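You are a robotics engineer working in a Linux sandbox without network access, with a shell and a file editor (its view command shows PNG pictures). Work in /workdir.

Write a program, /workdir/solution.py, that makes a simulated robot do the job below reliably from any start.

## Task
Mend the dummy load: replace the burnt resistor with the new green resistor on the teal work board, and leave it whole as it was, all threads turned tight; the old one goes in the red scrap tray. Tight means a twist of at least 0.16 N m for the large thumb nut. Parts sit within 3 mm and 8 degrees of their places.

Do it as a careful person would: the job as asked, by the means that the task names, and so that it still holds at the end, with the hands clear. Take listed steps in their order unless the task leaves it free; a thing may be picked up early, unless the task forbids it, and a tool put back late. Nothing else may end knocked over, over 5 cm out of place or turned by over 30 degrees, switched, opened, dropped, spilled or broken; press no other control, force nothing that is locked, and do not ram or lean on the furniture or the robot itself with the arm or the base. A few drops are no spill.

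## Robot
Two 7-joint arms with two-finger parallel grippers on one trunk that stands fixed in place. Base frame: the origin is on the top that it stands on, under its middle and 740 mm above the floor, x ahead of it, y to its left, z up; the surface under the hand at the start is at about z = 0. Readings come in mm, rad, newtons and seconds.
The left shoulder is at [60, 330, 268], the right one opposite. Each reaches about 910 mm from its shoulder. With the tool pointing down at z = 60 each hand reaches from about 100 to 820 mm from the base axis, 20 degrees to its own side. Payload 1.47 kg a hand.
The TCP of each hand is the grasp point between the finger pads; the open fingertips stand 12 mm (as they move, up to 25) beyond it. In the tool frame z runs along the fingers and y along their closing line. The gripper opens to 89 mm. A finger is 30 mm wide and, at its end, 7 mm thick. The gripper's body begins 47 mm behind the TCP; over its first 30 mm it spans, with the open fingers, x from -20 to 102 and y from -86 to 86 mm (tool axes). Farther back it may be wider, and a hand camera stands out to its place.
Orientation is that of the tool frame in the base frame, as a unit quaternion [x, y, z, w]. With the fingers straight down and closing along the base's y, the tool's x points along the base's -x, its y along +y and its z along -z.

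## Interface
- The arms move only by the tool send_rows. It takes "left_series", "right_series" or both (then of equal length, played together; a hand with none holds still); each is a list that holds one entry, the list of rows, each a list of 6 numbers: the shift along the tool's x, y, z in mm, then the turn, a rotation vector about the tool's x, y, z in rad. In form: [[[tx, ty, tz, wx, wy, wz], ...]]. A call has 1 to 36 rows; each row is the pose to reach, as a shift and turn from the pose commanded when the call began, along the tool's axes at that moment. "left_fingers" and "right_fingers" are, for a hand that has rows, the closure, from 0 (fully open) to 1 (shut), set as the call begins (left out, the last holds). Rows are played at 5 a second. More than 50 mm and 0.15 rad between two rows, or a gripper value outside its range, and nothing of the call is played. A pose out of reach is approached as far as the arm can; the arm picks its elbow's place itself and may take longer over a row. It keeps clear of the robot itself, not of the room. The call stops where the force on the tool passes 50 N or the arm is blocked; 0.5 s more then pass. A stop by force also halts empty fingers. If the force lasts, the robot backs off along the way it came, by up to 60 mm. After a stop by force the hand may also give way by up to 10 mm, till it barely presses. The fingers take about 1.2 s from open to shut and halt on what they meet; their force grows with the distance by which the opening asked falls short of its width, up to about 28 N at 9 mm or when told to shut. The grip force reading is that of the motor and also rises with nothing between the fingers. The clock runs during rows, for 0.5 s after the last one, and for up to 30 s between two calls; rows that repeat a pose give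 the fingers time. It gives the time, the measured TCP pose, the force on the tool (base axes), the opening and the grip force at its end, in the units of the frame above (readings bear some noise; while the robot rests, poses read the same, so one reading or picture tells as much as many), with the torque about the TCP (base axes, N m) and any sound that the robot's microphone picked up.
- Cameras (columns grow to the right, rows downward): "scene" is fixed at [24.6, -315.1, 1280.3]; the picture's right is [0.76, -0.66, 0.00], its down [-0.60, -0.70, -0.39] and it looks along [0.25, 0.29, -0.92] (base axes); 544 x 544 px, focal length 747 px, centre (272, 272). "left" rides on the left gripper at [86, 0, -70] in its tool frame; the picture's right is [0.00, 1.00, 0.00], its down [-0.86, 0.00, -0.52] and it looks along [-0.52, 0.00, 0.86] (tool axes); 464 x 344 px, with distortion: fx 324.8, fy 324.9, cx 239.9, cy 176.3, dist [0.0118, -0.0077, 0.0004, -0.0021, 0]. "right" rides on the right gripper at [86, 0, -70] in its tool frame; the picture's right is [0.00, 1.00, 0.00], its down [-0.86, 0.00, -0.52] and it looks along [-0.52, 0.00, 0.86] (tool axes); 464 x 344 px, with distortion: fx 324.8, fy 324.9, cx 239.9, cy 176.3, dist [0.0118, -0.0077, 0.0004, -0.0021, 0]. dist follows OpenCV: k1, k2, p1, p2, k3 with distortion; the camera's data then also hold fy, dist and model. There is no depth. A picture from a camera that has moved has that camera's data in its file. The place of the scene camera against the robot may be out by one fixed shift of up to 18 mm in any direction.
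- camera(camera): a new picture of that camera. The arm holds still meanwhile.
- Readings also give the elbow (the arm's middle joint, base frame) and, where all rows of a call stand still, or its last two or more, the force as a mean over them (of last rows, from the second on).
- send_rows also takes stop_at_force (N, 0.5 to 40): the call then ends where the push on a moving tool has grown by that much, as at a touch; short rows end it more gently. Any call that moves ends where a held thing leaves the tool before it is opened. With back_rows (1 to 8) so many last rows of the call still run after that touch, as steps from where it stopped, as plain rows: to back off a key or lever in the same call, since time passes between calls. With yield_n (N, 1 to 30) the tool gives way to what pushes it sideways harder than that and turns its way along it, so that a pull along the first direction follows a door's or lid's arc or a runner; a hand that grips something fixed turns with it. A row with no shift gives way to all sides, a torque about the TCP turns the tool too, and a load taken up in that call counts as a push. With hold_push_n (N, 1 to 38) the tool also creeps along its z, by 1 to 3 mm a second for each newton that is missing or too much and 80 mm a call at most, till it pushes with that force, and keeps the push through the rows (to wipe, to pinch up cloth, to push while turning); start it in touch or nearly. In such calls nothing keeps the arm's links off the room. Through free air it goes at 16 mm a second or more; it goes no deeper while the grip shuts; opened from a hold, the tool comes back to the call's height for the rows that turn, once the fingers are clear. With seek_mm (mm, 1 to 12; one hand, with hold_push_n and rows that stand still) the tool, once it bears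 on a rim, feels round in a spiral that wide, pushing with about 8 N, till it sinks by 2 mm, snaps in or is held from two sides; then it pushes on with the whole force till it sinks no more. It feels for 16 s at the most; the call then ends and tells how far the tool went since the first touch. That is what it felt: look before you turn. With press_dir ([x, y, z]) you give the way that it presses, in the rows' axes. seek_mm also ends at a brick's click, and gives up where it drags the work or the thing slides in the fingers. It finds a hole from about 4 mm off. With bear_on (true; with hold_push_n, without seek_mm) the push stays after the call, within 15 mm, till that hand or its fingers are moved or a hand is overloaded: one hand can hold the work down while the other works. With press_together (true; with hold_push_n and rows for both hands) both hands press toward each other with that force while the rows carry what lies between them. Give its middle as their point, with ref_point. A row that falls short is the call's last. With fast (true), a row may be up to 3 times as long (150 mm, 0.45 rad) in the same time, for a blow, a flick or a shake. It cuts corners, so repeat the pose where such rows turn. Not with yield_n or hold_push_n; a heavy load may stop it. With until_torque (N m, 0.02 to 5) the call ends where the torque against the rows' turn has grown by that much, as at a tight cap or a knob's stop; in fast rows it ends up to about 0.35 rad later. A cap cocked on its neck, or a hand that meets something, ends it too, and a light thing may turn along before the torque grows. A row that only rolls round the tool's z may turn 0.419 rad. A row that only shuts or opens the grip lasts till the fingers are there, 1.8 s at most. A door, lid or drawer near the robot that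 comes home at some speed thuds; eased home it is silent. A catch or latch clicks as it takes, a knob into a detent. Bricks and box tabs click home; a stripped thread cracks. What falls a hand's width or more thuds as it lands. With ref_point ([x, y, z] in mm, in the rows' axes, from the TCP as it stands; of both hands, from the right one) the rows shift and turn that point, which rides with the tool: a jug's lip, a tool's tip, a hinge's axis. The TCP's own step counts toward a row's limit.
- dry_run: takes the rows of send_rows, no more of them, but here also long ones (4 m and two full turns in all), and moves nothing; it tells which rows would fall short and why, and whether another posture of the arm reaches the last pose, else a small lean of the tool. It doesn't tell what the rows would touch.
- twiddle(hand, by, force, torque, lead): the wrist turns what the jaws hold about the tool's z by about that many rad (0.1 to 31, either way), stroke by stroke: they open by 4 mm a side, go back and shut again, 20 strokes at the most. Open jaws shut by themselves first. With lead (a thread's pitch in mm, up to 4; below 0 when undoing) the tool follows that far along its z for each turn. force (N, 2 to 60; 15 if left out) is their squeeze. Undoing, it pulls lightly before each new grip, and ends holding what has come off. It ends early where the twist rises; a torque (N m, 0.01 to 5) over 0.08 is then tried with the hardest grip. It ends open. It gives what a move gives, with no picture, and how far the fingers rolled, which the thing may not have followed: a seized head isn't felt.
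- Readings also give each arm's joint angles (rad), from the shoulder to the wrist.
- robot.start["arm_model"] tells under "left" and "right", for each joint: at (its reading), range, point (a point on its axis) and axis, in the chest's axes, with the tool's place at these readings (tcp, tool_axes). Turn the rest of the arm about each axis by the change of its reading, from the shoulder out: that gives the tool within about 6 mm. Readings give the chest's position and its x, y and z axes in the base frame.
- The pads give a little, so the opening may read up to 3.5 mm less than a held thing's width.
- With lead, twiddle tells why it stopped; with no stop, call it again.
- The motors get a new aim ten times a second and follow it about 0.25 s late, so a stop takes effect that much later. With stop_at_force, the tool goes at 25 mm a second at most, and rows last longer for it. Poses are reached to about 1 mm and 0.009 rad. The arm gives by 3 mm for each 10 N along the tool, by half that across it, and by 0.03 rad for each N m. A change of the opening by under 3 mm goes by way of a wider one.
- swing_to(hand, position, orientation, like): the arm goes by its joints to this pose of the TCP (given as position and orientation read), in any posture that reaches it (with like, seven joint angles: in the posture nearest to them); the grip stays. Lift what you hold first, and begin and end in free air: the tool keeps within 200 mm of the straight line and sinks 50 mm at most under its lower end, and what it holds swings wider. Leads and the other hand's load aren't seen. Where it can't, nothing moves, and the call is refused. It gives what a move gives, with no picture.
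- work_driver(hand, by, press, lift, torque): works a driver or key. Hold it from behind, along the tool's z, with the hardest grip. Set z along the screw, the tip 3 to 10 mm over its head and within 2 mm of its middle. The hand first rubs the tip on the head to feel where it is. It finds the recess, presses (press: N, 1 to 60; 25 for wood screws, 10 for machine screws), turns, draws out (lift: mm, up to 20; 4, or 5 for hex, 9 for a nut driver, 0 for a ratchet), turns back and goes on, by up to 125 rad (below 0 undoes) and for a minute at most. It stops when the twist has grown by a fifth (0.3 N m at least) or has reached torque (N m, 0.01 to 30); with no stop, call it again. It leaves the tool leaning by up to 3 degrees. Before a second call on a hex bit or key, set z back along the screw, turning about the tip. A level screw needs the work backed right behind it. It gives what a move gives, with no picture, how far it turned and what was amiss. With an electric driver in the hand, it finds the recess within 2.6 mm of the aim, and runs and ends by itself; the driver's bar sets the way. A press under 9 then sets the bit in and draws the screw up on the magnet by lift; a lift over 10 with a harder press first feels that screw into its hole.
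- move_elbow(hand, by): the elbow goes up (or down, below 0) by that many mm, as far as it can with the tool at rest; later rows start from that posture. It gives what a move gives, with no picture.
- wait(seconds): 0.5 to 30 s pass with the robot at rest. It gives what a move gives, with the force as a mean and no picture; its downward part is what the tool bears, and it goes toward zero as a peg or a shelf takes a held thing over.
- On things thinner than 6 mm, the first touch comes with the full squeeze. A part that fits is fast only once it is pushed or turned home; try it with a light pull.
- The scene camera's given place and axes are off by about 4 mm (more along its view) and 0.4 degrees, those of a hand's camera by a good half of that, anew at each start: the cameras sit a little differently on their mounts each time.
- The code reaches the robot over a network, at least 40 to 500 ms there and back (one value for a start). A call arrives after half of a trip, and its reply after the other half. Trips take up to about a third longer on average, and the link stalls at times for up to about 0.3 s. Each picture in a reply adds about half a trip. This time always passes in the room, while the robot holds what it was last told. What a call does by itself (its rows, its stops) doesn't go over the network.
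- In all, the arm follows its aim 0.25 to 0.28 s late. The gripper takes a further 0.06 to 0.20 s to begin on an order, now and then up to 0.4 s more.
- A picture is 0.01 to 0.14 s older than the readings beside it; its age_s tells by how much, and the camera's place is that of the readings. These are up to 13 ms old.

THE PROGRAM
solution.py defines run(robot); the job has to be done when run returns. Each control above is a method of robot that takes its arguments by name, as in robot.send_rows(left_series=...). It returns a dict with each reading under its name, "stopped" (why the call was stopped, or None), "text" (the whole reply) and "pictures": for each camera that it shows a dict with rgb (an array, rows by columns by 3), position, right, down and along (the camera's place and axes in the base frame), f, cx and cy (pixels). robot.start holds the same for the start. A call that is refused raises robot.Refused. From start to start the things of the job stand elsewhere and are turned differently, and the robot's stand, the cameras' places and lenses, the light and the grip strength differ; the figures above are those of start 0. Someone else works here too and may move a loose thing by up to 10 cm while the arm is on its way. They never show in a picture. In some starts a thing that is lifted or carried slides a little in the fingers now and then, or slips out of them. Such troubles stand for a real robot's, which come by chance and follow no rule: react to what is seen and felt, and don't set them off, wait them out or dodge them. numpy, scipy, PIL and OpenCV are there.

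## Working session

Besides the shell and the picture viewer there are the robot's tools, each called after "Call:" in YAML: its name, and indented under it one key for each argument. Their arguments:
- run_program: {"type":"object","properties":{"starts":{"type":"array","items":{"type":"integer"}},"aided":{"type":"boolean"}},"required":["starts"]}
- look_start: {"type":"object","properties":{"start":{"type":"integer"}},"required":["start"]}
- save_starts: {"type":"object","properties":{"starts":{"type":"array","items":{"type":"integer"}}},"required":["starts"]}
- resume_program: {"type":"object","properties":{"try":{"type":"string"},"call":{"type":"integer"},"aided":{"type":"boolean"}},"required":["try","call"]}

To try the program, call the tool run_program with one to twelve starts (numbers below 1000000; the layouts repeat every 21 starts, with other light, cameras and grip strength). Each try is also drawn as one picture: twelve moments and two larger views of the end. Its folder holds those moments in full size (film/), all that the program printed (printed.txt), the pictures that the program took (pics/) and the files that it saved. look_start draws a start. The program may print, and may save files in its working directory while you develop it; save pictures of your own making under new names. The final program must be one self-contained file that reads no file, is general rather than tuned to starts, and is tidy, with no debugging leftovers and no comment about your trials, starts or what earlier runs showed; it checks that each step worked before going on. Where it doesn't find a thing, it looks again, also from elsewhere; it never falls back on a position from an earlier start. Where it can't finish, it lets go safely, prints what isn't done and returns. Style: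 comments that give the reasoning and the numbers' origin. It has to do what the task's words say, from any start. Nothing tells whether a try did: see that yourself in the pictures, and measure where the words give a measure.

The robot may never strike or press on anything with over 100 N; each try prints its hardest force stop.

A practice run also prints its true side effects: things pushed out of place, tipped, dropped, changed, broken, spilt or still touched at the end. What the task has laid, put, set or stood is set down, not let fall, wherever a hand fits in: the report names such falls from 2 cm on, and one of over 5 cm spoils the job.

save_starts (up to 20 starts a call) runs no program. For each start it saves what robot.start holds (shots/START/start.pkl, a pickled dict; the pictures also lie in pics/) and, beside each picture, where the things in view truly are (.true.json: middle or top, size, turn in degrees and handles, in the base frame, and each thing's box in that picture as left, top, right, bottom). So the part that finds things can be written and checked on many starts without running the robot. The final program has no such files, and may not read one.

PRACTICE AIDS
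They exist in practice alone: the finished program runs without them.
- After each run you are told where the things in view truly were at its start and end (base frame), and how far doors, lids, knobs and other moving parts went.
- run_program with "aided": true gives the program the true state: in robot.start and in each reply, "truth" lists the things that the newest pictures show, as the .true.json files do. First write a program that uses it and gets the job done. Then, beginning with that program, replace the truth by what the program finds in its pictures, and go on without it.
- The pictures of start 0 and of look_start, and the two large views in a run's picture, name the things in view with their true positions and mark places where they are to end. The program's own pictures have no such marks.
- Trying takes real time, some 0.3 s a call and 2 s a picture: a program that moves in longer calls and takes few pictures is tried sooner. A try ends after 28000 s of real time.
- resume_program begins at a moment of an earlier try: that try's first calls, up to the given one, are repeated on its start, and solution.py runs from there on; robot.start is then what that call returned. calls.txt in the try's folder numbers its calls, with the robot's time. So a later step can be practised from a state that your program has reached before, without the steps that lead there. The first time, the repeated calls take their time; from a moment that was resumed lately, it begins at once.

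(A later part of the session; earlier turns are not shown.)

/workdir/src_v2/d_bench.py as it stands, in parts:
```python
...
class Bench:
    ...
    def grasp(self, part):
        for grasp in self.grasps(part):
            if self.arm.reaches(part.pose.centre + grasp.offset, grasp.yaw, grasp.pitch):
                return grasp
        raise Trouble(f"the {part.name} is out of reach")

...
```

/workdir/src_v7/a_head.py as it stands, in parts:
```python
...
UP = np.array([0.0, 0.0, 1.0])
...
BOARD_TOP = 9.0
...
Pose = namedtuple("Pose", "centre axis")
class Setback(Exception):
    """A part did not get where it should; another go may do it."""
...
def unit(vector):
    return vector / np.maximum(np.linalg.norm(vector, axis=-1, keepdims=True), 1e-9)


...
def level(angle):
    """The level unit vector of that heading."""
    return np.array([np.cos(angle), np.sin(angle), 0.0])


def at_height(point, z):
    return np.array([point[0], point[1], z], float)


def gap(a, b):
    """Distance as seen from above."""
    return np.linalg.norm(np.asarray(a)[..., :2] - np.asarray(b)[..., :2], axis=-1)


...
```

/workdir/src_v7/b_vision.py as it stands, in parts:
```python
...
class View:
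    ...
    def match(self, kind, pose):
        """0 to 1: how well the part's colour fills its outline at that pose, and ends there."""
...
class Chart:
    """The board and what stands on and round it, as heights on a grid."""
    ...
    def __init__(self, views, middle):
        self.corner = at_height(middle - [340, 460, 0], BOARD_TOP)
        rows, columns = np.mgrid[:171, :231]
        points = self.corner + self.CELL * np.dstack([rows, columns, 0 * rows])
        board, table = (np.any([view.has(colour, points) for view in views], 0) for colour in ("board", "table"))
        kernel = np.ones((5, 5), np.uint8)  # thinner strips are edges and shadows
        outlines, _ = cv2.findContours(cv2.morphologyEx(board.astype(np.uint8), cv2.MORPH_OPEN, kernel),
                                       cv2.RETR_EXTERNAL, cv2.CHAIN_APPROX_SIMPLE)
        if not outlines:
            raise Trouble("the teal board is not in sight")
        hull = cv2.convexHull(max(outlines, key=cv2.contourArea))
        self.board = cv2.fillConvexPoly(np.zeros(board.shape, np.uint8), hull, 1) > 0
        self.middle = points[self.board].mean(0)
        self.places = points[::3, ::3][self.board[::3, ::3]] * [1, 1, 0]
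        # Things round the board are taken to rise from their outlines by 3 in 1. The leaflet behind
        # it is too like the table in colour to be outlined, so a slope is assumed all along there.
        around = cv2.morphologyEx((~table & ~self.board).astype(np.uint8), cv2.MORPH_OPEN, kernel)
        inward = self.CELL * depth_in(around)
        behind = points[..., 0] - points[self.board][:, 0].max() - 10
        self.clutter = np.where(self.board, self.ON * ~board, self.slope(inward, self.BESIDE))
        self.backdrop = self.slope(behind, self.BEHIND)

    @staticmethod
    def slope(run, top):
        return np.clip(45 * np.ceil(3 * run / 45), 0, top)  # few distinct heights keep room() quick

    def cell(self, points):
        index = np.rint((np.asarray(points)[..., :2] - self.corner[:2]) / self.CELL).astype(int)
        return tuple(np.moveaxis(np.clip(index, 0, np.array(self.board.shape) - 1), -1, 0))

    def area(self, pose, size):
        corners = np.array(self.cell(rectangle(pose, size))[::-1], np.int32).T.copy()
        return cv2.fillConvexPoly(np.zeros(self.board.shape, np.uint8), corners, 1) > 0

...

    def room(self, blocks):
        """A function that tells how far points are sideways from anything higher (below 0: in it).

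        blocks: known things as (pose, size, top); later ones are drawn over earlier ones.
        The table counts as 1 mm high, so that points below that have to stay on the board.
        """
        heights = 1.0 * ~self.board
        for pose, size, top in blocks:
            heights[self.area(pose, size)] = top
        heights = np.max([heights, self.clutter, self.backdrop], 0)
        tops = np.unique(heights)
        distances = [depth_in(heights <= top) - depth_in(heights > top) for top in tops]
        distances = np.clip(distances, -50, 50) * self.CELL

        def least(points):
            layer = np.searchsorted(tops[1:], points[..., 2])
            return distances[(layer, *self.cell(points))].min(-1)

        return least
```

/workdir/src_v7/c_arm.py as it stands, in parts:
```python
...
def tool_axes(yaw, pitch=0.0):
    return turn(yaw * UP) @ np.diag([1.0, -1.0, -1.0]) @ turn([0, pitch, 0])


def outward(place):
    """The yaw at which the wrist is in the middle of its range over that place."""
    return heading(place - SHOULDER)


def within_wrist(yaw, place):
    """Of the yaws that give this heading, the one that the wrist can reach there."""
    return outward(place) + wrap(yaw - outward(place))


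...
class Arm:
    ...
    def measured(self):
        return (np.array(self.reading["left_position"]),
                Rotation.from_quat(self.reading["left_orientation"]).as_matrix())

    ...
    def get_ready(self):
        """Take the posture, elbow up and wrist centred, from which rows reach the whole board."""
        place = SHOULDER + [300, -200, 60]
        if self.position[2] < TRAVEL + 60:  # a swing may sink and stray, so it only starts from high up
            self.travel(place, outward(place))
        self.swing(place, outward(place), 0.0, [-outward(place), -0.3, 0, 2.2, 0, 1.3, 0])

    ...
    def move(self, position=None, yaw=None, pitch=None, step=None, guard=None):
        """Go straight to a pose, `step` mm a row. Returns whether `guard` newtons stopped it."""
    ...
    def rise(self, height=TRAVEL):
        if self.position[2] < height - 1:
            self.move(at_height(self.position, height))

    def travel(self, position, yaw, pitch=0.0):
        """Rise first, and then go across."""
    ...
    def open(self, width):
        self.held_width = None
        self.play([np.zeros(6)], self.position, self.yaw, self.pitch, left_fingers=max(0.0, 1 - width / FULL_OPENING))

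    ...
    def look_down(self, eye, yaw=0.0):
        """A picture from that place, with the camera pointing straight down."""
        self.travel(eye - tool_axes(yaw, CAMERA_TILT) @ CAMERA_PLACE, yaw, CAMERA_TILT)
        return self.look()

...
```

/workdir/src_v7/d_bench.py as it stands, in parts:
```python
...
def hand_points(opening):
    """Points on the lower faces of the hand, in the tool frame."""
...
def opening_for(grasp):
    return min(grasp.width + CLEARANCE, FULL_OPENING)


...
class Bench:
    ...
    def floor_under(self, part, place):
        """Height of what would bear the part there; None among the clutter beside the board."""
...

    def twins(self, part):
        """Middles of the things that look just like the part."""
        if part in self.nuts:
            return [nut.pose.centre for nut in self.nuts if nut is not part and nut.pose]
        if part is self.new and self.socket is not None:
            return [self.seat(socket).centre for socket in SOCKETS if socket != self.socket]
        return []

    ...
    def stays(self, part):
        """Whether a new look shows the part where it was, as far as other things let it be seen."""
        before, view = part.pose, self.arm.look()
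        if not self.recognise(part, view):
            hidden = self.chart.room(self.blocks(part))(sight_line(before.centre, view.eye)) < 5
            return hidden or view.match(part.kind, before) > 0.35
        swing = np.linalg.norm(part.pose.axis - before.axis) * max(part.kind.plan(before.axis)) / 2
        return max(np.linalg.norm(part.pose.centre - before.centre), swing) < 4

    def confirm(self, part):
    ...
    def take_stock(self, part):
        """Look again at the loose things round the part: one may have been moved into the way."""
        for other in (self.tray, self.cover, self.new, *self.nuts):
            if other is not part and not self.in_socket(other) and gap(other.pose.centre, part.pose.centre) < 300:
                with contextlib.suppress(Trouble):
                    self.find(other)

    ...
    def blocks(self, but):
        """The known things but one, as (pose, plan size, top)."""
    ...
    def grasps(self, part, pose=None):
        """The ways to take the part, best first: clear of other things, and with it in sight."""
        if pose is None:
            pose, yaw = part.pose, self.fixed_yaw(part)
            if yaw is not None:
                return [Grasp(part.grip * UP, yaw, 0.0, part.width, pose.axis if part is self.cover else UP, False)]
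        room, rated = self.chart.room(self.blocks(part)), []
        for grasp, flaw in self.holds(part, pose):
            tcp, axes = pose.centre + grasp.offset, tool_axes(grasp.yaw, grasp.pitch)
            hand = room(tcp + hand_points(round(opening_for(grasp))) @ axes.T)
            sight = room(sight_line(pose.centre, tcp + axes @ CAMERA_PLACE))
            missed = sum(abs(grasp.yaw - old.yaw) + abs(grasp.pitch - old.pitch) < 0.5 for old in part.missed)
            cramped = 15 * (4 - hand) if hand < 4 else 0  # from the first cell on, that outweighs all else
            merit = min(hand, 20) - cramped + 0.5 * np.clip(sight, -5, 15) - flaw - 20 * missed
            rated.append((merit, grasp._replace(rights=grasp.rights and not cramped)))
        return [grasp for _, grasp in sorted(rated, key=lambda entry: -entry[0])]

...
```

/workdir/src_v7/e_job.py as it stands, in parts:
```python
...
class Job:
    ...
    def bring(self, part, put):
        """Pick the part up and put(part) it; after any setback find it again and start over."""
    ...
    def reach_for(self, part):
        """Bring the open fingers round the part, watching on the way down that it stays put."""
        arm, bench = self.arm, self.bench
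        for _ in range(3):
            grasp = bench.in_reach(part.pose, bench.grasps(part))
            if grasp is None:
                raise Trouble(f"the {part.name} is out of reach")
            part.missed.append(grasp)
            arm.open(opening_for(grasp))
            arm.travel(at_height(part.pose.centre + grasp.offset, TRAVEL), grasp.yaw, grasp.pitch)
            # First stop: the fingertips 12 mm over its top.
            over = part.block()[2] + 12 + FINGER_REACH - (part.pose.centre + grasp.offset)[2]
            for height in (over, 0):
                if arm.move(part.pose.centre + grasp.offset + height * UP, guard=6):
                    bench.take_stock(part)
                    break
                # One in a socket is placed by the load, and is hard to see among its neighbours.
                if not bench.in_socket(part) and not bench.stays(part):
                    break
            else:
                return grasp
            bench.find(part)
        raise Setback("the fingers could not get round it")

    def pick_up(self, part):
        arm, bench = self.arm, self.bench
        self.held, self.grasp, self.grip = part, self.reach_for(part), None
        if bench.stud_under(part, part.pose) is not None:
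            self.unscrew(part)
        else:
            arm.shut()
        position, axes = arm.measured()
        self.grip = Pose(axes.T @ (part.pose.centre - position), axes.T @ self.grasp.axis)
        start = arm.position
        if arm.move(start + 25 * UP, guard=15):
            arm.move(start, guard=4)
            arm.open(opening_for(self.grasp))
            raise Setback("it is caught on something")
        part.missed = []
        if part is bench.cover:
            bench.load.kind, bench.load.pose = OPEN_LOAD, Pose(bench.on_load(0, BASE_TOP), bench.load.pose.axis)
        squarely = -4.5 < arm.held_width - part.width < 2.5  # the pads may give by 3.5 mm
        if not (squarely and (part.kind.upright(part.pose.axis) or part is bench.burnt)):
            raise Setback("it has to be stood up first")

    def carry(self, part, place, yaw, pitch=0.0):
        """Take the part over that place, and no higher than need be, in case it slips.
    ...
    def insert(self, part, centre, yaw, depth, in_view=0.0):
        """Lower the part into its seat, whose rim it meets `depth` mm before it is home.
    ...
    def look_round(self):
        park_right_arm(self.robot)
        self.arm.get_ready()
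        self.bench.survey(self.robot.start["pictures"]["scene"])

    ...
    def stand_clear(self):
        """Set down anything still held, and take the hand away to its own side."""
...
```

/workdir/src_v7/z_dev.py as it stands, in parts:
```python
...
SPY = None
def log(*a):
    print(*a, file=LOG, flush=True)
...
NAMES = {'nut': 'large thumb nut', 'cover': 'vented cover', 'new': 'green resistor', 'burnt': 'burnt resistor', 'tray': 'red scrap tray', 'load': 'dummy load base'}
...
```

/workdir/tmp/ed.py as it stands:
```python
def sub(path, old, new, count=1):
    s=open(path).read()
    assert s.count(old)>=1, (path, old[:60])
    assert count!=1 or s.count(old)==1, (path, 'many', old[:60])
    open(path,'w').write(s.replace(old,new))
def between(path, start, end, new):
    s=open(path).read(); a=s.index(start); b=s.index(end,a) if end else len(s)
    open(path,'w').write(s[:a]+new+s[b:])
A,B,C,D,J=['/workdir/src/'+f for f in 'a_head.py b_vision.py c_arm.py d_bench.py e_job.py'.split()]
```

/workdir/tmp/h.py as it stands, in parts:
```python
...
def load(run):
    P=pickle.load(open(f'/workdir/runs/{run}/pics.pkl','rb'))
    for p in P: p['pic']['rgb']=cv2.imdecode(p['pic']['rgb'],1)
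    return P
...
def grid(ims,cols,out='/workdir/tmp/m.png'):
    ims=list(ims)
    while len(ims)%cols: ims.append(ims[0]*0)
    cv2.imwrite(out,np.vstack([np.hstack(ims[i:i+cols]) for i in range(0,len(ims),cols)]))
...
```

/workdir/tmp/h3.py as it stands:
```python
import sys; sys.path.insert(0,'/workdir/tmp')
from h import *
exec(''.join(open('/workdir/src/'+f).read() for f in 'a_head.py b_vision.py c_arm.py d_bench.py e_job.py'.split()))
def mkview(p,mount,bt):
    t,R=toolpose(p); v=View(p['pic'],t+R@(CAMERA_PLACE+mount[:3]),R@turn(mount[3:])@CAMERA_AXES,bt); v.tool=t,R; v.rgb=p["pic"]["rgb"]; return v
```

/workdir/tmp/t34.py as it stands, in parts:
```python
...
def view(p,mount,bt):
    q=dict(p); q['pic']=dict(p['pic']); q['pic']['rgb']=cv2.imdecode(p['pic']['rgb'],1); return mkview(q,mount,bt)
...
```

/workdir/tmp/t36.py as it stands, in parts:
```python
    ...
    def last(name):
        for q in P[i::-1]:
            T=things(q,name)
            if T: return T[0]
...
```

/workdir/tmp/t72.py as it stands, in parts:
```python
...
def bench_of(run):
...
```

```bash
cd /workdir && cat src/x_drop.py src/x_loose.py
```

```text
def practice(robot):
    rng = np.random.default_rng(int(np.asarray(robot.start['pictures']['scene']['rgb']).sum()) % 100000)
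    job = Job(robot); arm, bench = job.arm, job.bench
    steps = dict(enumerate(s for _, s in job.steps()))
    def true_of(part):
        name = [v for k, v in NAMES.items() if k in part.name][0]
        return [(t['centre'], t.get('tilt')) for t in SPY.truth if t['name'] == name and 'centre' in t and not any(gap(t['centre'], c) < 5 for c in bench.twins(part))]
    def drop(part):
        load = bench.load.pose.centre
        res = part in (bench.new, bench.burnt)
        mode = rng.choice(['side', 'side', 'lane', 'lane'] if res else ['edge', 'edge', 'pitch'])
        pitch = 0.0
        if res:
            seat = bench.seat(bench.socket).centre
            place = seat + [rng.normal(0, .7), rng.normal(0, .7), 0] if 'socket' in mode else seat + [rng.choice([-1, 1]) * rng.uniform(2, 47), 0, 0] if 'side' in mode else load + [rng.choice([-80, 80]), rng.uniform(-120, 120), 0]
            yaw = -np.pi / 2
        elif mode == 'edge':
            place = load + [rng.choice([-1, 1]) * rng.uniform(18, 45), rng.uniform(-80, 80), 0]; yaw = outward(place)
        else:
            place = load + [rng.choice([-90, 90]), rng.uniform(-120, 120), 0]; pitch = rng.uniform(0.3, 1.0); yaw = outward(place)
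        job.carry(part, place, yaw, pitch)
        if 'lane' in mode:
            arm.held_width = None; goal = arm.position + [0, 90, 0]
            arm.play(arm.rows_through(np.linspace(arm.aim(), np.r_[goal, arm.yaw, 0], 4)[1:]), goal, arm.yaw, 0.0, left_fingers=0.3)
        else: arm.open(42)
        job.grip = None
        robot.wait(seconds=3); arm.rise(); arm.look_down(at_height(load, 520))
        log('DROP', part.name, mode, place, '->', true_of(part))
    _bring = job.bring
    plan = {'burnt resistor:put_in_tray': 1}
    def bring(part, put):
        for k in list(plan):
            if k.startswith(part.name) and plan[k] and (('screw' in k) == (bench.socket is not None and part in bench.nuts)):
                plan[k] -= 1; t0 = SPY.last['time_s']
                _bring(part, drop); _bring(part, put)
                log('RESULT ok', part.name, 't %.0f' % (SPY.last['time_s'] - t0)); return
        _bring(part, put)
    job.bring = bring
    global print
    print = lambda *a, **k: __builtins__['print'](*a, **k) if k or 'Trying again' not in str(a) else log('SETBACK', *a)
    try:
        for s in list(steps.values())[:5]: s()
        print('all done')
    except (Trouble, Setback) as e:
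        log('RESULT FAILED', e); print('FAILED', e)
    job.stand_clear()

def practice(robot):
    job = Job(robot); arm = job.arm
    def show(tag):
        r = arm.reading; print(tag, np.array(r['left_position']), np.array(r['left_wrist_force']), r['left_wrist_torque'][2], r['left_width'], (r['stopped'] or '')[:20])
    def truth():
        robot.camera(camera='left'); print('   nut', [(t['centre'], t.get('tilt'), t.get('yaw')) for t in SPY.truth if 'nut' in t['name'] or 'base' in t['name']][::2])
    show('start'); truth()
    arm.held_width = arm.reading['left_width']
    start = arm.position
    for h in (1, 2, 3, 2, 3, 4, 6):
        arm.move(start + h * UP); show('up %g' % h)
        arm.reading = robot.wait(seconds=0.5); show('   wait')
        if h > 2: truth()
        arm.move(start); show('back')
    truth()
```

View /workdir/runs/034_start80/pics/135_left.png

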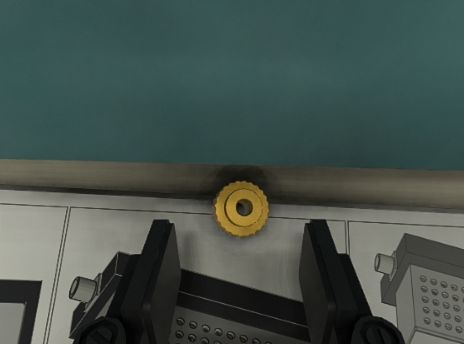

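```bash
cd /workdir && python3 - <<'E'
import sys; sys.path.insert(0,'tmp')
from ed import *
sub(B,'''        behind = points[..., 0] - points[self.board][:, 0].max() - 10
        self.clutter = np.where(self.board, self.ON * ~board, self.slope(inward, self.BESIDE))
        self.backdrop = self.slope(behind, self.BEHIND)
''','''        self.clutter = np.where(self.board, self.ON * ~board, self.slope(inward, self.BESIDE))
        self.behind = points[..., 0] - points[self.board][:, 0].max() - 10
''')
sub(B,'''    def room(self, blocks):
''','''    def room(self, blocks, stray=None):
''')
sub(B,'''        The table counts as 1 mm high, so that points below that have to stay on the board.
        """
        heights = 1.0 * ~self.board
        for pose, size, top in blocks:
            heights[self.area(pose, size)] = top
        heights = np.max([heights, self.clutter, self.backdrop], 0)
''','''        The table counts as 1 mm high, so that points below that have to stay on the board.
        stray: the place of a part on the table. For that the board's edge is in the way instead,
        and the leaflet, whose foot is within 4 cm of the board, can only begin behind the part.
        """
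        heights, behind = 1.0 * ~self.board, self.behind
        if stray is not None:
            heights, behind = BOARD_TOP * self.board, behind - np.clip(behind[self.cell(stray)] + 15, 0, 45)
        for pose, size, top in blocks:
            heights[self.area(pose, size)] = top
        heights = np.max([heights, self.clutter, self.slope(behind, self.BEHIND)], 0)
''')
sub(D,'''    def twins(self, part):
''','''    def astray(self, part, pose):
        """Off the board. There it may lean on something, so its tilt and height are not sure."""
        return not self.floor_under(part, pose.centre)

    def twins(self, part):
''')
sub(D,'''            return hidden or view.match(part.kind, before) > 0.35
''','''            return hidden or view.match(part.kind, before) > 0.35
        if self.astray(part, before) and gap(part.pose.centre, before.centre) < 8:  # still between the fingers
            part.pose = before
''')
sub(D,'''        room, rated = self.chart.room(self.blocks(part)), []
''','''        room, rated = self.chart.room(self.blocks(part), pose.centre if self.astray(part, pose) else None), []
''')
sub(J,'''                if arm.move(part.pose.centre + grasp.offset + height * UP, guard=6):
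                    bench.take_stock(part)
                    break
''','''                if arm.move(part.pose.centre + grasp.offset + height * UP, guard=6):
                    if height == 0 and bench.astray(part, part.pose):  # a finger is on what it leans on
                        arm.move(arm.position + 2 * UP)
                        return grasp
                    bench.take_stock(part)
                    break
''')
sub(J,'''        squarely = -4.5 <''','''        if bench.astray(part, part.pose):
            raise Setback("it has to go back on the board first")
        squarely = -4.5 <''')
E
grep -n "backdrop" src/*.py tmp/h*.py; ./build.sh z_dev.py x_lost.py
cat > tmp/t80.py <<'E'
from t72 import *
b,P,mount,bt=bench_of('035_start80')
old=b.chart.backdrop; first=np.argmax(old[:,100]>0)
b.chart.behind=(np.arange(old.shape[0])[:,None]-first+0.5)*4.0+0*old
print('backdrop starts at x',b.chart.corner[0]+4*first)
np.set_printoptions(precision=1,suppress=True,linewidth=250)
n=b.nuts[0]
for pose in [Pose(np.array([558,75,12.3]),unit(np.array([-.73,0,.68]))),Pose(np.array([560,75,4.6]),-UP),Pose(np.array([559,75,9.4]),UP),Pose(np.array([558,74,12.5]),level(-0.2)),Pose(np.array([545,74,4.6]),-UP)]:
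    n.pose=pose; n.missed=[]; print(pose, b.astray(n,pose))
    room=b.chart.room(b.blocks(n),pose.centre)
    for k in range(6):
        g=b.grasps(n)[0]; n.missed.append(g)
        tcp=pose.centre+g.offset
        print('   yaw %.0f pitch %.0f'%(np.degrees(g.yaw),np.degrees(g.pitch)),tcp,'w %.0f'%g.width,'room',room(tcp+hand_points(round(opening_for(g)))@tool_axes(g.yaw,g.pitch).T))
E
cd tmp && python3 t80.py
```

```text
1801 ../solution.py
backdrop starts at x 538.8614197396414
Pose(centre=array([558. ,  75. ,  12.3]), axis=array([-0.7,  0. ,  0.7])) True
   yaw -165 pitch -15 [544.2  71.3  30. ] w 26 room -16.0
   yaw -165 pitch -15 [544.2  71.3  30. ] w 26 room -16.0
   yaw -165 pitch -15 [544.2  71.3  30. ] w 26 room -16.0
   yaw 0 pitch 30 [549.   75.   31.2] w 25 room -20.0
   yaw 15 pitch 45 [545.7  71.7  30.3] w 26 room -19.987598
   yaw -165 pitch -15 [544.2  71.3  30. ] w 26 room -16.0
Pose(centre=array([560. ,  75. ,   4.6]), axis=array([-0., -0., -1.])) True
   yaw -30 pitch 60 [550.8  80.3  27.5] w 25 room -23.1752
   yaw 0 pitch 60 [549.4  75.   27.5] w 25 room -24.0
   yaw -30 pitch 60 [550.8  80.3  27.5] w 25 room -23.1752
   yaw 0 pitch 60 [549.4  75.   27.5] w 25 room -24.0
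   yaw -30 pitch 60 [550.8  80.3  27.5] w 25 room -23.1752
   yaw -15 pitch 45 [554.5  76.5  30.3] w 25 room -25.587599
Pose(centre=array([559. ,  75. ,   9.4]), axis=array([0., 0., 1.])) True
   yaw -165 pitch 0 [549.3  72.4  27.4] w 25 room -28.0
   yaw -165 pitch 0 [549.3  72.4  27.4] w 25 room -28.0
   yaw -165 pitch 0 [549.3  72.4  27.4] w 25 room -28.0
   yaw -165 pitch 0 [549.3  72.4  27.4] w 25 room -28.0
   yaw -165 pitch 0 [549.3  72.4  27.4] w 25 room -28.0
   yaw -165 pitch 0 [549.3  72.4  27.4] w 25 room -28.0
Pose(centre=array([558. ,  74. ,  12.5]), axis=array([ 1. , -0.2,  0. ])) True
   yaw -176 pitch -15 [543.7  73.1  30. ] w 27 room -12.0
   yaw -176 pitch -15 [543.7  73.1  30. ] w 27 room -12.0
   yaw -176 pitch -15 [543.7  73.1  30. ] w 27 room -12.0
   yaw -176 pitch -15 [543.7  73.1  30. ] w 27 room -12.0
   yaw -176 pitch -15 [543.7  73.1  30. ] w 27 room -12.0
   yaw 4 pitch 30 [549.   73.4  31.2] w 27 room -20.0
Pose(centre=array([545. ,  74. ,   4.6]), axis=array([-0., -0., -1.])) True
   yaw 0 pitch 45 [539.3  74.   30.3] w 25 room -14.3876
   yaw 0 pitch 45 [539.3  74.   30.3] w 25 room -14.3876
   yaw -30 pitch 60 [535.8  79.3  27.5] w 25 room -16.7876
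   yaw 0 pitch 45 [539.3  74.   30.3] w 25 room -14.3876
   yaw -30 pitch 60 [535.8  79.3  27.5] w 25 room -16.7876
   yaw 0 pitch 45 [539.3  74.   30.3] w 25 room -14.3876
```

```bash
cd /workdir/tmp && cat > t81.py <<'E'
from t72 import *
import glob
ims=[]
for run in ['035_start80']+[r.split('/')[-1] for r in sorted(glob.glob('/workdir/runs/032*'))][:5]:
    mount,bt,ch=pickle.load(open(f'/workdir/runs/{run}/state.pkl','rb'))
    im=np.dstack([ch['board']*120,ch['clutter']*2.5,(ch['backdrop']>0)*100]).astype(np.uint8)[::-1,::-1]
    ims.append(cv2.resize(im,None,fx=2,fy=2,interpolation=cv2.INTER_NEAREST))
    if run.startswith('035'):
        c=Chart.__new__(Chart); c.__dict__.update(ch); i,j=c.cell(np.array([555,75,0]))
        for k in range(i-9,i+7): print('%.0f'%(c.corner[0]+4*k),ch['board'][k,j]*1,ch['clutter'][k,j-10:j+11].astype(int))
grid(ims,3)
E
python3 t81.py
```

```text
519 1 [0 0 0 0 0 0 0 0 0 0 0 0 0 0 0 0 0 0 0 0 0]
523 1 [0 0 0 0 0 0 0 0 0 0 0 0 0 0 0 0 0 0 0 0 0]
527 1 [0 0 0 0 0 0 0 0 0 0 0 0 0 0 0 0 0 0 0 0 0]
531 0 [0 0 0 0 0 0 0 0 0 0 0 0 0 0 0 0 0 0 0 0 0]
535 0 [0 0 0 0 0 0 0 0 0 0 0 0 0 0 0 0 0 0 0 0 0]
539 0 [0 0 0 0 0 0 0 0 0 0 0 0 0 0 0 0 0 0 0 0 0]
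543 0 [0 0 0 0 0 0 0 0 0 0 0 0 0 0 0 0 0 0 0 0 0]
547 0 [ 0  0  0  0  0  0  0  0 45 45 45 45 45 45  0  0  0  0  0  0  0]
551 0 [ 0  0  0  0  0  0  0  0 45 45 45 45 45 45  0  0  0  0  0  0  0]
555 0 [ 0  0  0  0  0  0  0  0 45 45 45 45 45 45  0  0  0  0  0  0  0]
559 0 [45 45 45 45 45 45 45  0 45 45 45 45 45 45  0 45 45 45 45 45 45]
563 0 [45 45 45 45 45 45 45  0 45 45 45 45 45 45  0 45 45 45 45 45 45]
567 0 [45 45 45 45 45 45 45  0  0  0  0  0  0  0 45 45 45 45 45 45 45]
571 0 [90 90 90 90 45 45 45 45  0  0  0  0  0 45 45 45 45 45 90 90 90]
575 0 [90 90 90 90 45 45 45 45 45 45 45 45 45 45 45 45 45 90 90 90 90]
579 0 [90 90 90 90 90 45 45 45 45 45 45 45 45 45 45 45 90 90 90 90 90]
```

View /workdir/tmp/m.png

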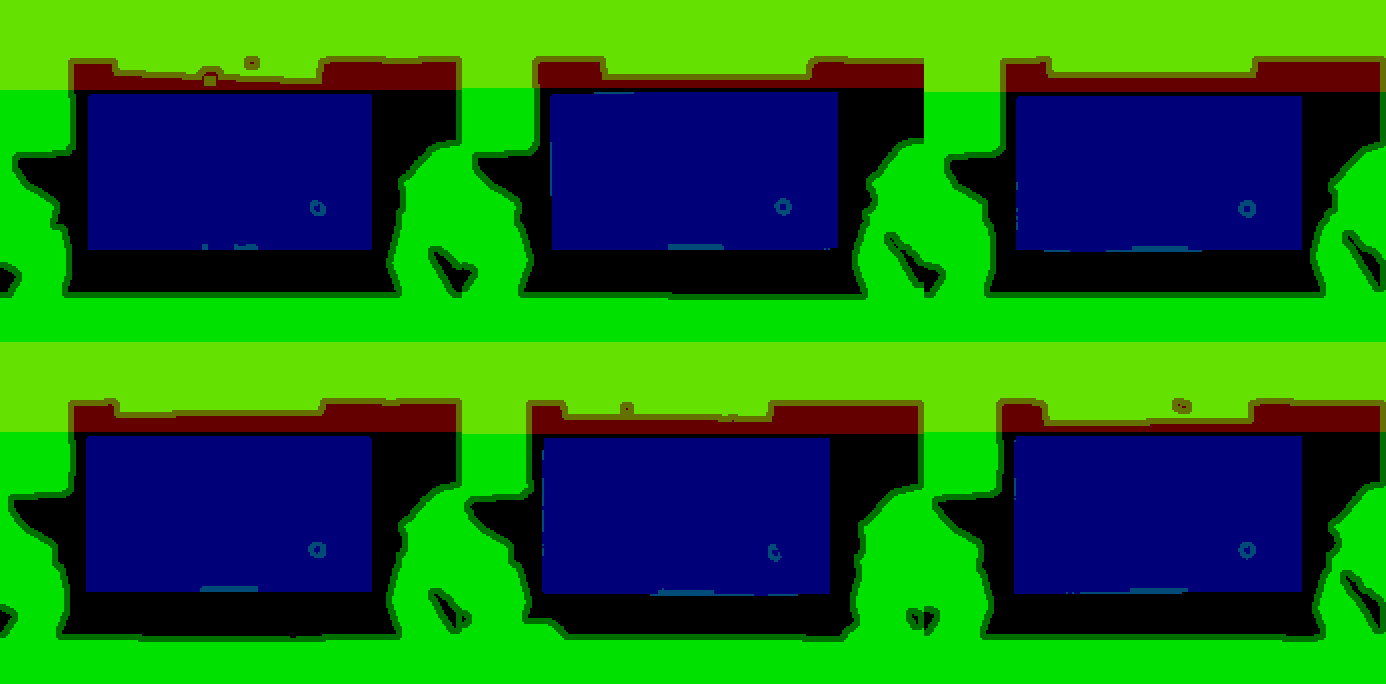

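```bash
cd /workdir && python3 - <<'E'
import sys; sys.path.insert(0,'tmp')
from ed import *
sub(B,'''        heights, behind = 1.0 * ~self.board, self.behind
        if stray is not None:
            heights, behind = BOARD_TOP * self.board, behind - np.clip(behind[self.cell(stray)] + 15, 0, 45)
''','''        heights, clutter, behind = 1.0 * ~self.board, self.clutter, self.behind
        if stray is not None:
            heights, clutter = BOARD_TOP * self.board, clutter * (behind < 0)
            behind = behind - np.clip(behind[self.cell(stray)] + 15, 0, 45)
''')
sub(B,"np.max([heights, self.clutter, self.slope(behind","np.max([heights, clutter, self.slope(behind")
sub(B,'''        # it is too like the table in colour to be outlined, so a slope is assumed all along there.''','''        # it can pass for table by its colour, so a slope is assumed all along there.''')
E
cd tmp && python3 t80.py
```

```text
backdrop starts at x 538.8614197396414
Pose(centre=array([558. ,  75. ,  12.3]), axis=array([-0.7,  0. ,  0.7])) True
   yaw 0 pitch 45 [545.3  75.   30.3] w 25 room -4.0
   yaw 0 pitch 45 [545.3  75.   30.3] w 25 room -4.0
   yaw -165 pitch -15 [544.2  71.3  30. ] w 26 room -4.0
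   yaw 0 pitch 45 [545.3  75.   30.3] w 25 room -4.0
   yaw -165 pitch -15 [544.2  71.3  30. ] w 26 room -4.0
   yaw 0 pitch 45 [545.3  75.   30.3] w 25 room -4.0
Pose(centre=array([560. ,  75. ,   4.6]), axis=array([-0., -0., -1.])) True
   yaw 0 pitch 45 [554.3  75.   30.3] w 25 room -12.0
   yaw 0 pitch 45 [554.3  75.   30.3] w 25 room -12.0
   yaw 0 pitch 45 [554.3  75.   30.3] w 25 room -12.0
   yaw 0 pitch 45 [554.3  75.   30.3] w 25 room -12.0
   yaw 0 pitch 45 [554.3  75.   30.3] w 25 room -12.0
   yaw 0 pitch 45 [554.3  75.   30.3] w 25 room -12.0
Pose(centre=array([559. ,  75. ,   9.4]), axis=array([0., 0., 1.])) True
   yaw -165 pitch 0 [549.3  72.4  27.4] w 25 room -28.0
   yaw -165 pitch 0 [549.3  72.4  27.4] w 25 room -28.0
   yaw -165 pitch 0 [549.3  72.4  27.4] w 25 room -28.0
   yaw -165 pitch 0 [549.3  72.4  27.4] w 25 room -28.0
   yaw -165 pitch 0 [549.3  72.4  27.4] w 25 room -28.0
   yaw -165 pitch 0 [549.3  72.4  27.4] w 25 room -28.0
Pose(centre=array([558. ,  74. ,  12.5]), axis=array([ 1. , -0.2,  0. ])) True
   yaw -176 pitch -15 [543.7  73.1  30. ] w 27 room 4.0
   yaw -176 pitch -15 [543.7  73.1  30. ] w 27 room 4.0
   yaw -176 pitch -15 [543.7  73.1  30. ] w 27 room 4.0
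   yaw -176 pitch -15 [543.7  73.1  30. ] w 27 room 4.0
   yaw -176 pitch -15 [543.7  73.1  30. ] w 27 room 4.0
   yaw -176 pitch -15 [543.7  73.1  30. ] w 27 room 4.0
Pose(centre=array([545. ,  74. ,   4.6]), axis=array([-0., -0., -1.])) True
   yaw 0 pitch 45 [539.3  74.   30.3] w 25 room -8.0
   yaw 0 pitch 45 [539.3  74.   30.3] w 25 room -8.0
   yaw 0 pitch 45 [539.3  74.   30.3] w 25 room -8.0
   yaw 0 pitch 45 [539.3  74.   30.3] w 25 room -8.0
   yaw 0 pitch 45 [539.3  74.   30.3] w 25 room -8.0
   yaw 0 pitch 45 [539.3  74.   30.3] w 25 room -8.0
```

```bash
cd /workdir && python3 - <<'E'
import sys; sys.path.insert(0,'tmp')
from ed import *
between(B,'''        stray: the place of a part on the table.''','''        tops = np.unique(heights)''','''        stray: the place of a part on the table. For that the board's edge is in the way instead,
        and the leaflet is drawn as it is: rising by 3 in 2 from behind the part, 1 to 4 cm off the board.
        """
        heights, unknown = 1.0 * ~self.board, np.maximum(self.clutter, self.slope(self.behind, self.BEHIND))
        if stray is not None:
            run = self.behind - np.clip(self.behind[self.cell(stray)] + 4, 0, 30)
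            leaflet = np.clip(15 * np.rint(run / 10), 0, self.BEHIND)
            heights, unknown = BOARD_TOP * self.board, np.where(self.behind < 0, self.clutter, leaflet)
        for pose, size, top in blocks:
            heights[self.area(pose, size)] = top
        heights = np.maximum(heights, unknown)
''')
E
cd tmp && python3 t80.py
```

```text
backdrop starts at x 538.8614197396414
Pose(centre=array([558. ,  75. ,  12.3]), axis=array([-0.7,  0. ,  0.7])) True
   yaw 0 pitch 30 [549.   75.   31.2] w 25 room 4.0
   yaw 0 pitch 30 [549.   75.   31.2] w 25 room 4.0
   yaw 0 pitch 30 [549.   75.   31.2] w 25 room 4.0
   yaw 0 pitch 30 [549.   75.   31.2] w 25 room 4.0
   yaw 0 pitch 30 [549.   75.   31.2] w 25 room 4.0
   yaw 0 pitch 30 [549.   75.   31.2] w 25 room 4.0
Pose(centre=array([560. ,  75. ,   4.6]), axis=array([-0., -0., -1.])) True
   yaw 0 pitch 45 [554.3  75.   30.3] w 25 room -8.0
   yaw 0 pitch 45 [554.3  75.   30.3] w 25 room -8.0
   yaw -165 pitch 0 [550.3  72.4  27. ] w 25 room -8.0
   yaw 0 pitch 45 [554.3  75.   30.3] w 25 room -8.0
   yaw -165 pitch 0 [550.3  72.4  27. ] w 25 room -8.0
   yaw 0 pitch 45 [554.3  75.   30.3] w 25 room -8.0
Pose(centre=array([559. ,  75. ,   9.4]), axis=array([0., 0., 1.])) True
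   yaw -165 pitch 0 [549.3  72.4  27.4] w 25 room -4.0
   yaw -165 pitch 0 [549.3  72.4  27.4] w 25 room -4.0
   yaw -165 pitch 0 [549.3  72.4  27.4] w 25 room -4.0
   yaw -165 pitch 0 [549.3  72.4  27.4] w 25 room -4.0
   yaw -165 pitch 0 [549.3  72.4  27.4] w 25 room -4.0
   yaw -165 pitch 0 [549.3  72.4  27.4] w 25 room -4.0
Pose(centre=array([558. ,  74. ,  12.5]), axis=array([ 1. , -0.2,  0. ])) True
   yaw 4 pitch 30 [549.   73.4  31.2] w 27 room 4.0
   yaw -176 pitch 0 [548.   73.4  30.5] w 27 room 4.0
   yaw 4 pitch 30 [549.   73.4  31.2] w 27 room 4.0
   yaw -176 pitch -30 [549.   73.4  31.2] w 27 room 4.0
   yaw -176 pitch 0 [548.   73.4  30.5] w 27 room 4.0
   yaw 4 pitch 30 [549.   73.4  31.2] w 27 room 4.0
Pose(centre=array([545. ,  74. ,   4.6]), axis=array([-0., -0., -1.])) True
   yaw 0 pitch 45 [539.3  74.   30.3] w 25 room -4.0
   yaw 0 pitch 45 [539.3  74.   30.3] w 25 room -4.0
   yaw 0 pitch 45 [539.3  74.   30.3] w 25 room -4.0
   yaw 0 pitch 45 [539.3  74.   30.3] w 25 room -4.0
   yaw 0 pitch 45 [539.3  74.   30.3] w 25 room -4.0
   yaw 0 pitch 45 [539.3  74.   30.3] w 25 room -4.0
```

```bash
cd /workdir && ls runs/034_start80/film; python3 - <<'E'
import cv2,glob,numpy as np
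F=sorted(glob.glob('/workdir/runs/034_start80/film/*'))
ims=[cv2.imread(F[i]) for i in (0,7,8,10)]
print([i.shape for i in ims])
cv2.imwrite('/workdir/tmp/m.png',np.hstack([cv2.resize(i[:330,60:380],None,fx=1.2,fy=1.2) for i in ims]))
E
```

```text
00_0s.png
01_41s.png
02_86s.png
03_129s.png
04_191s.png
05_274s.png
06_428s.png
07_588s.png
08_772s.png
09_907s.png
10_1064s.png
11_1238s.png
[(400, 640, 3), (400, 640, 3), (400, 640, 3), (400, 640, 3)]
```

View /workdir/tmp/m.png

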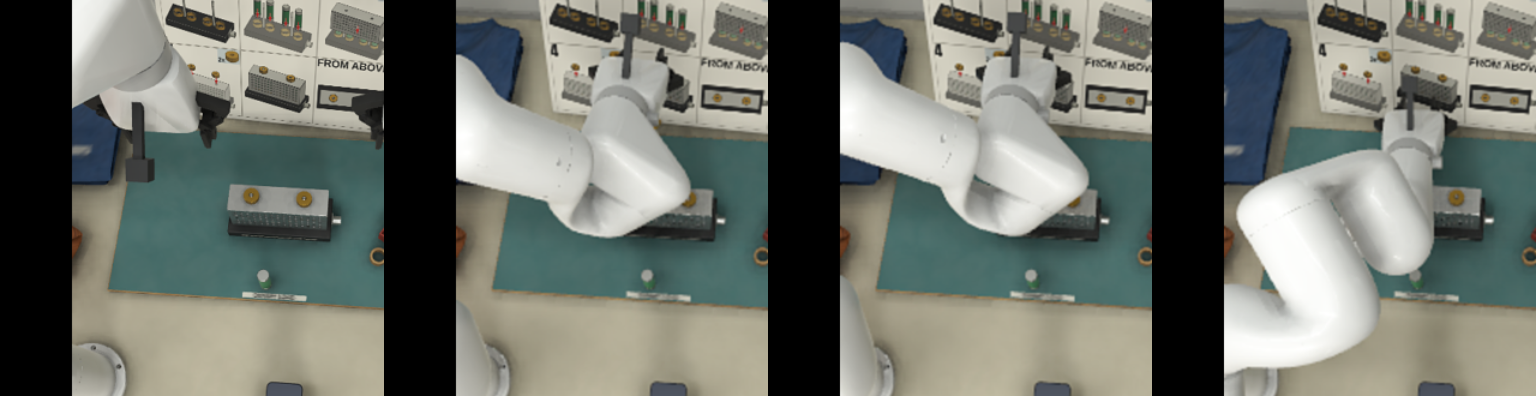

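```bash
cd /workdir && cat > src/x_probe.py <<'E'


def practice(robot):
    job = Job(robot); arm = job.arm
    arm.open(47)
    for y, yaw, pitch, x in [(10, 0, 30, 549), (10, 0, 15, 549), (130, 0, 30, 549), (130, 0, 45, 554), (130, 0, 60, 549), (10, 0, 45, 554), (10, 0, 60, 549), (10, -30, 45, 552), (10, -165, 0, 549), (10, -178, -30, 549)]:
        arm.get_ready()
        p = np.array([x, y, 215.]); a = within_wrist(np.radians(yaw), p); b = np.radians(pitch)
        try:
            arm.travel(p, a, b)
            r = arm.move(at_height(p, 110), guard=5) or arm.move(at_height(p, 28), step=8, guard=5)
        except Setback as e: r = str(e)[:60]
        print((x, y, yaw, pitch), r, arm.measured()[0], arm.reading['left_wrist_force'], arm.reading['left_wrist_torque'])
        arm.rise()
    job.bench.chart = None
E
./build.sh z_dev.py x_probe.py
```

```text
1787 ../solution.py
```

Call:
resume_program:
  try: "034_start80"
  call: 85
  aided: true

```text
start 80: the program ran to its end; ended at 358 s after 62 calls; force stops 0; side effects: none; picture: runs/036_start80/film.png
truly, at the start (base frame, mm): green resistor middle [243.0, 52.0, 41.0], turned 65.0 degrees; vented cover middle [364.0, 36.0, 68.0], turned -90.0 degrees; large thumb nut middle [364.0, 79.0, 110.0], turned -90.0 degrees; large thumb nut middle [364.0, -7.0, 110.0], turned -90.0 degrees; red scrap tray top [363.0, -203.0, 13.0], turned 146.0 degrees; dummy load base middle [364.0, 28.0, 64.0], turned -90.0 degrees; red scrap tray middle [363.0, -203.0, 22.0], turned -34.0 degrees; teal work board middle [374.0, 36.0, 12.0], turned -90.0 degrees; dummy load leaflet middle [656.0, 57.0, 133.0], turned -93.0 degrees; green t-shirt middle [329.0, -418.0, 42.0], its own corners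 (two of the hem, then the upper outer ends) [[293.0, -297.0, 2.0], [195.0, -451.0, 11.0], [265.0, -476.0, 11.0], [343.0, -364.0, 1.0]], the middle of its top edge [277.0, -523.0, 8.0], 12% lying open; orange t-shirt middle [278.0, 498.0, 51.0], its own corners (two of the hem, then the upper outer ends) [[279.0, 584.0, 1.0], [250.0, 546.0, 2.0], [187.0, 420.0, 1.0], [207.0, 564.0, 1.0]], the middle of its top edge [241.0, 444.0, 77.0], 11% lying open
truly, at the end (base frame, mm): green resistor middle [243.0, 52.0, 41.0], turned 65.0 degrees; vented cover middle [364.0, 36.0, 68.0], turned -90.0 degrees; large thumb nut middle [559.0, 74.0, 7.0], turned -121.0 degrees; large thumb nut middle [364.0, -7.0, 110.0], turned -99.0 degrees; red scrap tray top [363.0, -203.0, 13.0], turned 146.0 degrees; dummy load leaflet middle [672.0, 58.0, 133.0], turned -90.0 degrees; dummy load base middle [364.0, 28.0, 64.0], turned -90.0 degrees; teal work board middle [374.0, 36.0, 12.0], turned -90.0 degrees; red scrap tray middle [363.0, -203.0, 22.0], turned -34.0 degrees
(549, 10, 0, 30) True [548.8   9.3  46.6] [0.6, -0.8, 0.9] [0.01, 0.02, 0.0]
(549, 10, 0, 15) False [548.3  10.4  27.6] [-0.9, -0.7, 0.4] [0.0, 0.02, -0.04]
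(549, 130, 0, 30) False [549.3 130.   27.9] [0.3, 0.4, 0.6] [0.01, -0.03, 0.03]
(554, 130, 0, 45) True [554.  129.3  30.3] [-0.6, 0.9, -0.6] [0.0, -0.01, 0.03]
(549, 130, 0, 60) True [548.7 129.7  48.7] [0.9, -0.2, 1.0] [0.02, 0.12, -0.06]
(554, 10, 0, 45) False [553.3   9.6  29.1] [-2.5, -1.3, 1.2] [-0.06, -0.05, -0.01]
(549, 10, 0, 60) stopped in row 11 (left hand): the arm was blocked (hand on  [559.2   4.3  58.9] [1.3, 0.2, 0.1] [0.0, 0.01, 0.0]
(552, 10, -30, 45) True [551.3   9.7  37.9] [0.7, -0.3, 0.1] [0.0, -0.04, -0.01]
(549, 10, -165, 0) True [549.5  10.4  32.2] [0.8, 0.7, 1.0] [0.01, -0.02, 0.02]
(549, 10, -178, -30) False [548.9  10.8  27.8] [-0.7, -0.1, 1.1] [0.01, 0.01, 0.04]
wall 115 sim 358 pics 0
```

```bash
cd /workdir && cp src_v7/b_vision.py src/b_vision.py && python3 - <<'E'
import sys; sys.path.insert(0,'tmp')
from ed import *
sub(B,'''        # it is too like the table in colour to be outlined, so a slope is assumed all along there.''','''        # it can pass for table by its colour, so a slope is assumed all along there.''')
sub(B,'''        self.backdrop = self.slope(behind, self.BEHIND)
''','''        self.backdrop = self.slope(behind, self.BEHIND)
        # Work at the leaflet's foot leaves no such margin. It really rises by 3 in 2, from 2 to 4 cm
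        # behind the board.
        leaflet = np.clip(10 * np.ceil(0.15 * np.maximum(inward, behind - 30)), 0, self.BEHIND)
        self.ground = np.where(behind > 0, leaflet, BOARD_TOP * self.board)
''')
sub(B,'''    def room(self, blocks):
''','''    def room(self, blocks, off_board=False):
''')
between(B,'''        The table counts as 1 mm high''','''        tops = np.unique(heights)''','''        For work on the board the table counts as 1 mm high, so that points below that have to stay
        on the board. For work off it, the board's edge is in the way instead.
        """
        heights = 1.0 * ~self.board
        for pose, size, top in blocks:
            heights[self.area(pose, size)] = top
        if off_board:
            heights = np.max([heights, self.clutter * (self.backdrop == 0), self.ground], 0)
        else:
            heights = np.max([heights, self.clutter, self.backdrop], 0)
''')
sub(D,"self.chart.room(self.blocks(part), pose.centre if self.astray(part, pose) else None), []","self.chart.room(self.blocks(part), self.astray(part, pose)), []")
E
cat > src/x_leaf.py <<'E'


def practice(robot):
    """Drill: let parts fall behind the board, and fetch them back."""
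    global TRIES
    rng = np.random.default_rng(int(np.asarray(robot.start['pictures']['scene']['rgb']).sum()) % 100000)
    job = Job(robot); arm, bench = job.arm, job.bench
    def true_of(part):
        name = [v for k, v in NAMES.items() if k in part.name][0]
        return [(t['centre'], t.get('tilt')) for t in SPY.truth if t['name'] == name and 'centre' in t and not any(gap(t['centre'], c) < 5 for c in bench.twins(part))]
    def drop(part):
        c = bench.chart; edge = c.corner[0] + c.CELL * np.flatnonzero(c.board.any(1)).max()
        place = np.array([edge + rng.uniform(12, 45), c.middle[1] + rng.uniform(-130, 130), 0])
        yaw = outward(place) - 2.3
        job.carry(part, place, yaw)
        arm.move(at_height(place, part.kind.stand + part.grip + rng.uniform(45, 70)), guard=2)
        arm.open(42); job.grip = None
        robot.wait(seconds=3); arm.rise(); arm.look_down(at_height(place - [60, 0, 0], 450))
        log('DROP', part.name, place, '->', true_of(part), 'edge %.0f' % edge); print('DROP', true_of(part), 'edge %.0f' % edge, end=' ')
    global print
    print = lambda *a, **k: __builtins__['print'](*a, **k) if k or 'Trying again' not in str(a) else log('SETBACK', *a)
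    job.look_round()
    TRIES = 8
    try:
        for part in (bench.nuts[0], bench.nuts[0], bench.nuts[0], bench.new):
            job.bring(part, drop); t0 = SPY.last['time_s']
            job.bring(part, job.lay_down)
            log('RESULT ok', part.name, 't %.0f' % (SPY.last['time_s'] - t0)); print('ok %.0f' % (SPY.last['time_s'] - t0))
    except (Trouble, Setback) as e:
        log('RESULT FAILED', e); print('FAILED', e)
    job.stand_clear()
E
./build.sh z_dev.py x_leaf.py; diff src_v7/b_vision.py src/b_vision.py; diff src_v7/d_bench.py src/d_bench.py; diff src_v7/e_job.py src/e_job.py
```

```text
1806 ../solution.py
425c425
<         # it is too like the table in colour to be outlined, so a slope is assumed all along there.
---
>         # it can pass for table by its colour, so a slope is assumed all along there.
430a431,434
>         # Work at the leaflet's foot leaves no such margin. It really rises by 3 in 2, from 2 to 4 cm
>         # behind the board.
>         leaflet = np.clip(10 * np.ceil(0.15 * np.maximum(inward, behind - 30)), 0, self.BEHIND)
>         self.ground = np.where(behind > 0, leaflet, BOARD_TOP * self.board)
449c453
<     def room(self, blocks):
---
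>     def room(self, blocks, off_board=False):
453c457,458
<         The table counts as 1 mm high, so that points below that have to stay on the board.
---
>         For work on the board the table counts as 1 mm high, so that points below that have to stay
>         on the board. For work off it, the board's edge is in the way instead.
458c463,466
<         heights = np.max([heights, self.clutter, self.backdrop], 0)
---
>         if off_board:
>             heights = np.max([heights, self.clutter * (self.backdrop == 0), self.ground], 0)
>         else:
>             heights = np.max([heights, self.clutter, self.backdrop], 0)
242a243,246
>     def astray(self, part, pose):
>         """Off the board. There it may lean on something, so its tilt and height are not sure."""
>         return not self.floor_under(part, pose.centre)
> 
321a326,327
>         if self.astray(part, before) and gap(part.pose.centre, before.centre) < 8:  # still between the fingers
>             part.pose = before
458c464
<         room, rated = self.chart.room(self.blocks(part)), []
---
>         room, rated = self.chart.room(self.blocks(part), self.astray(part, pose)), []
83a84,86
>                     if height == 0 and bench.astray(part, part.pose):  # a finger is on what it leans on
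>                         arm.move(arm.position + 2 * UP)
>                         return grasp
110a114,115
>         if bench.astray(part, part.pose):
>             raise Setback("it has to go back on the board first")
```

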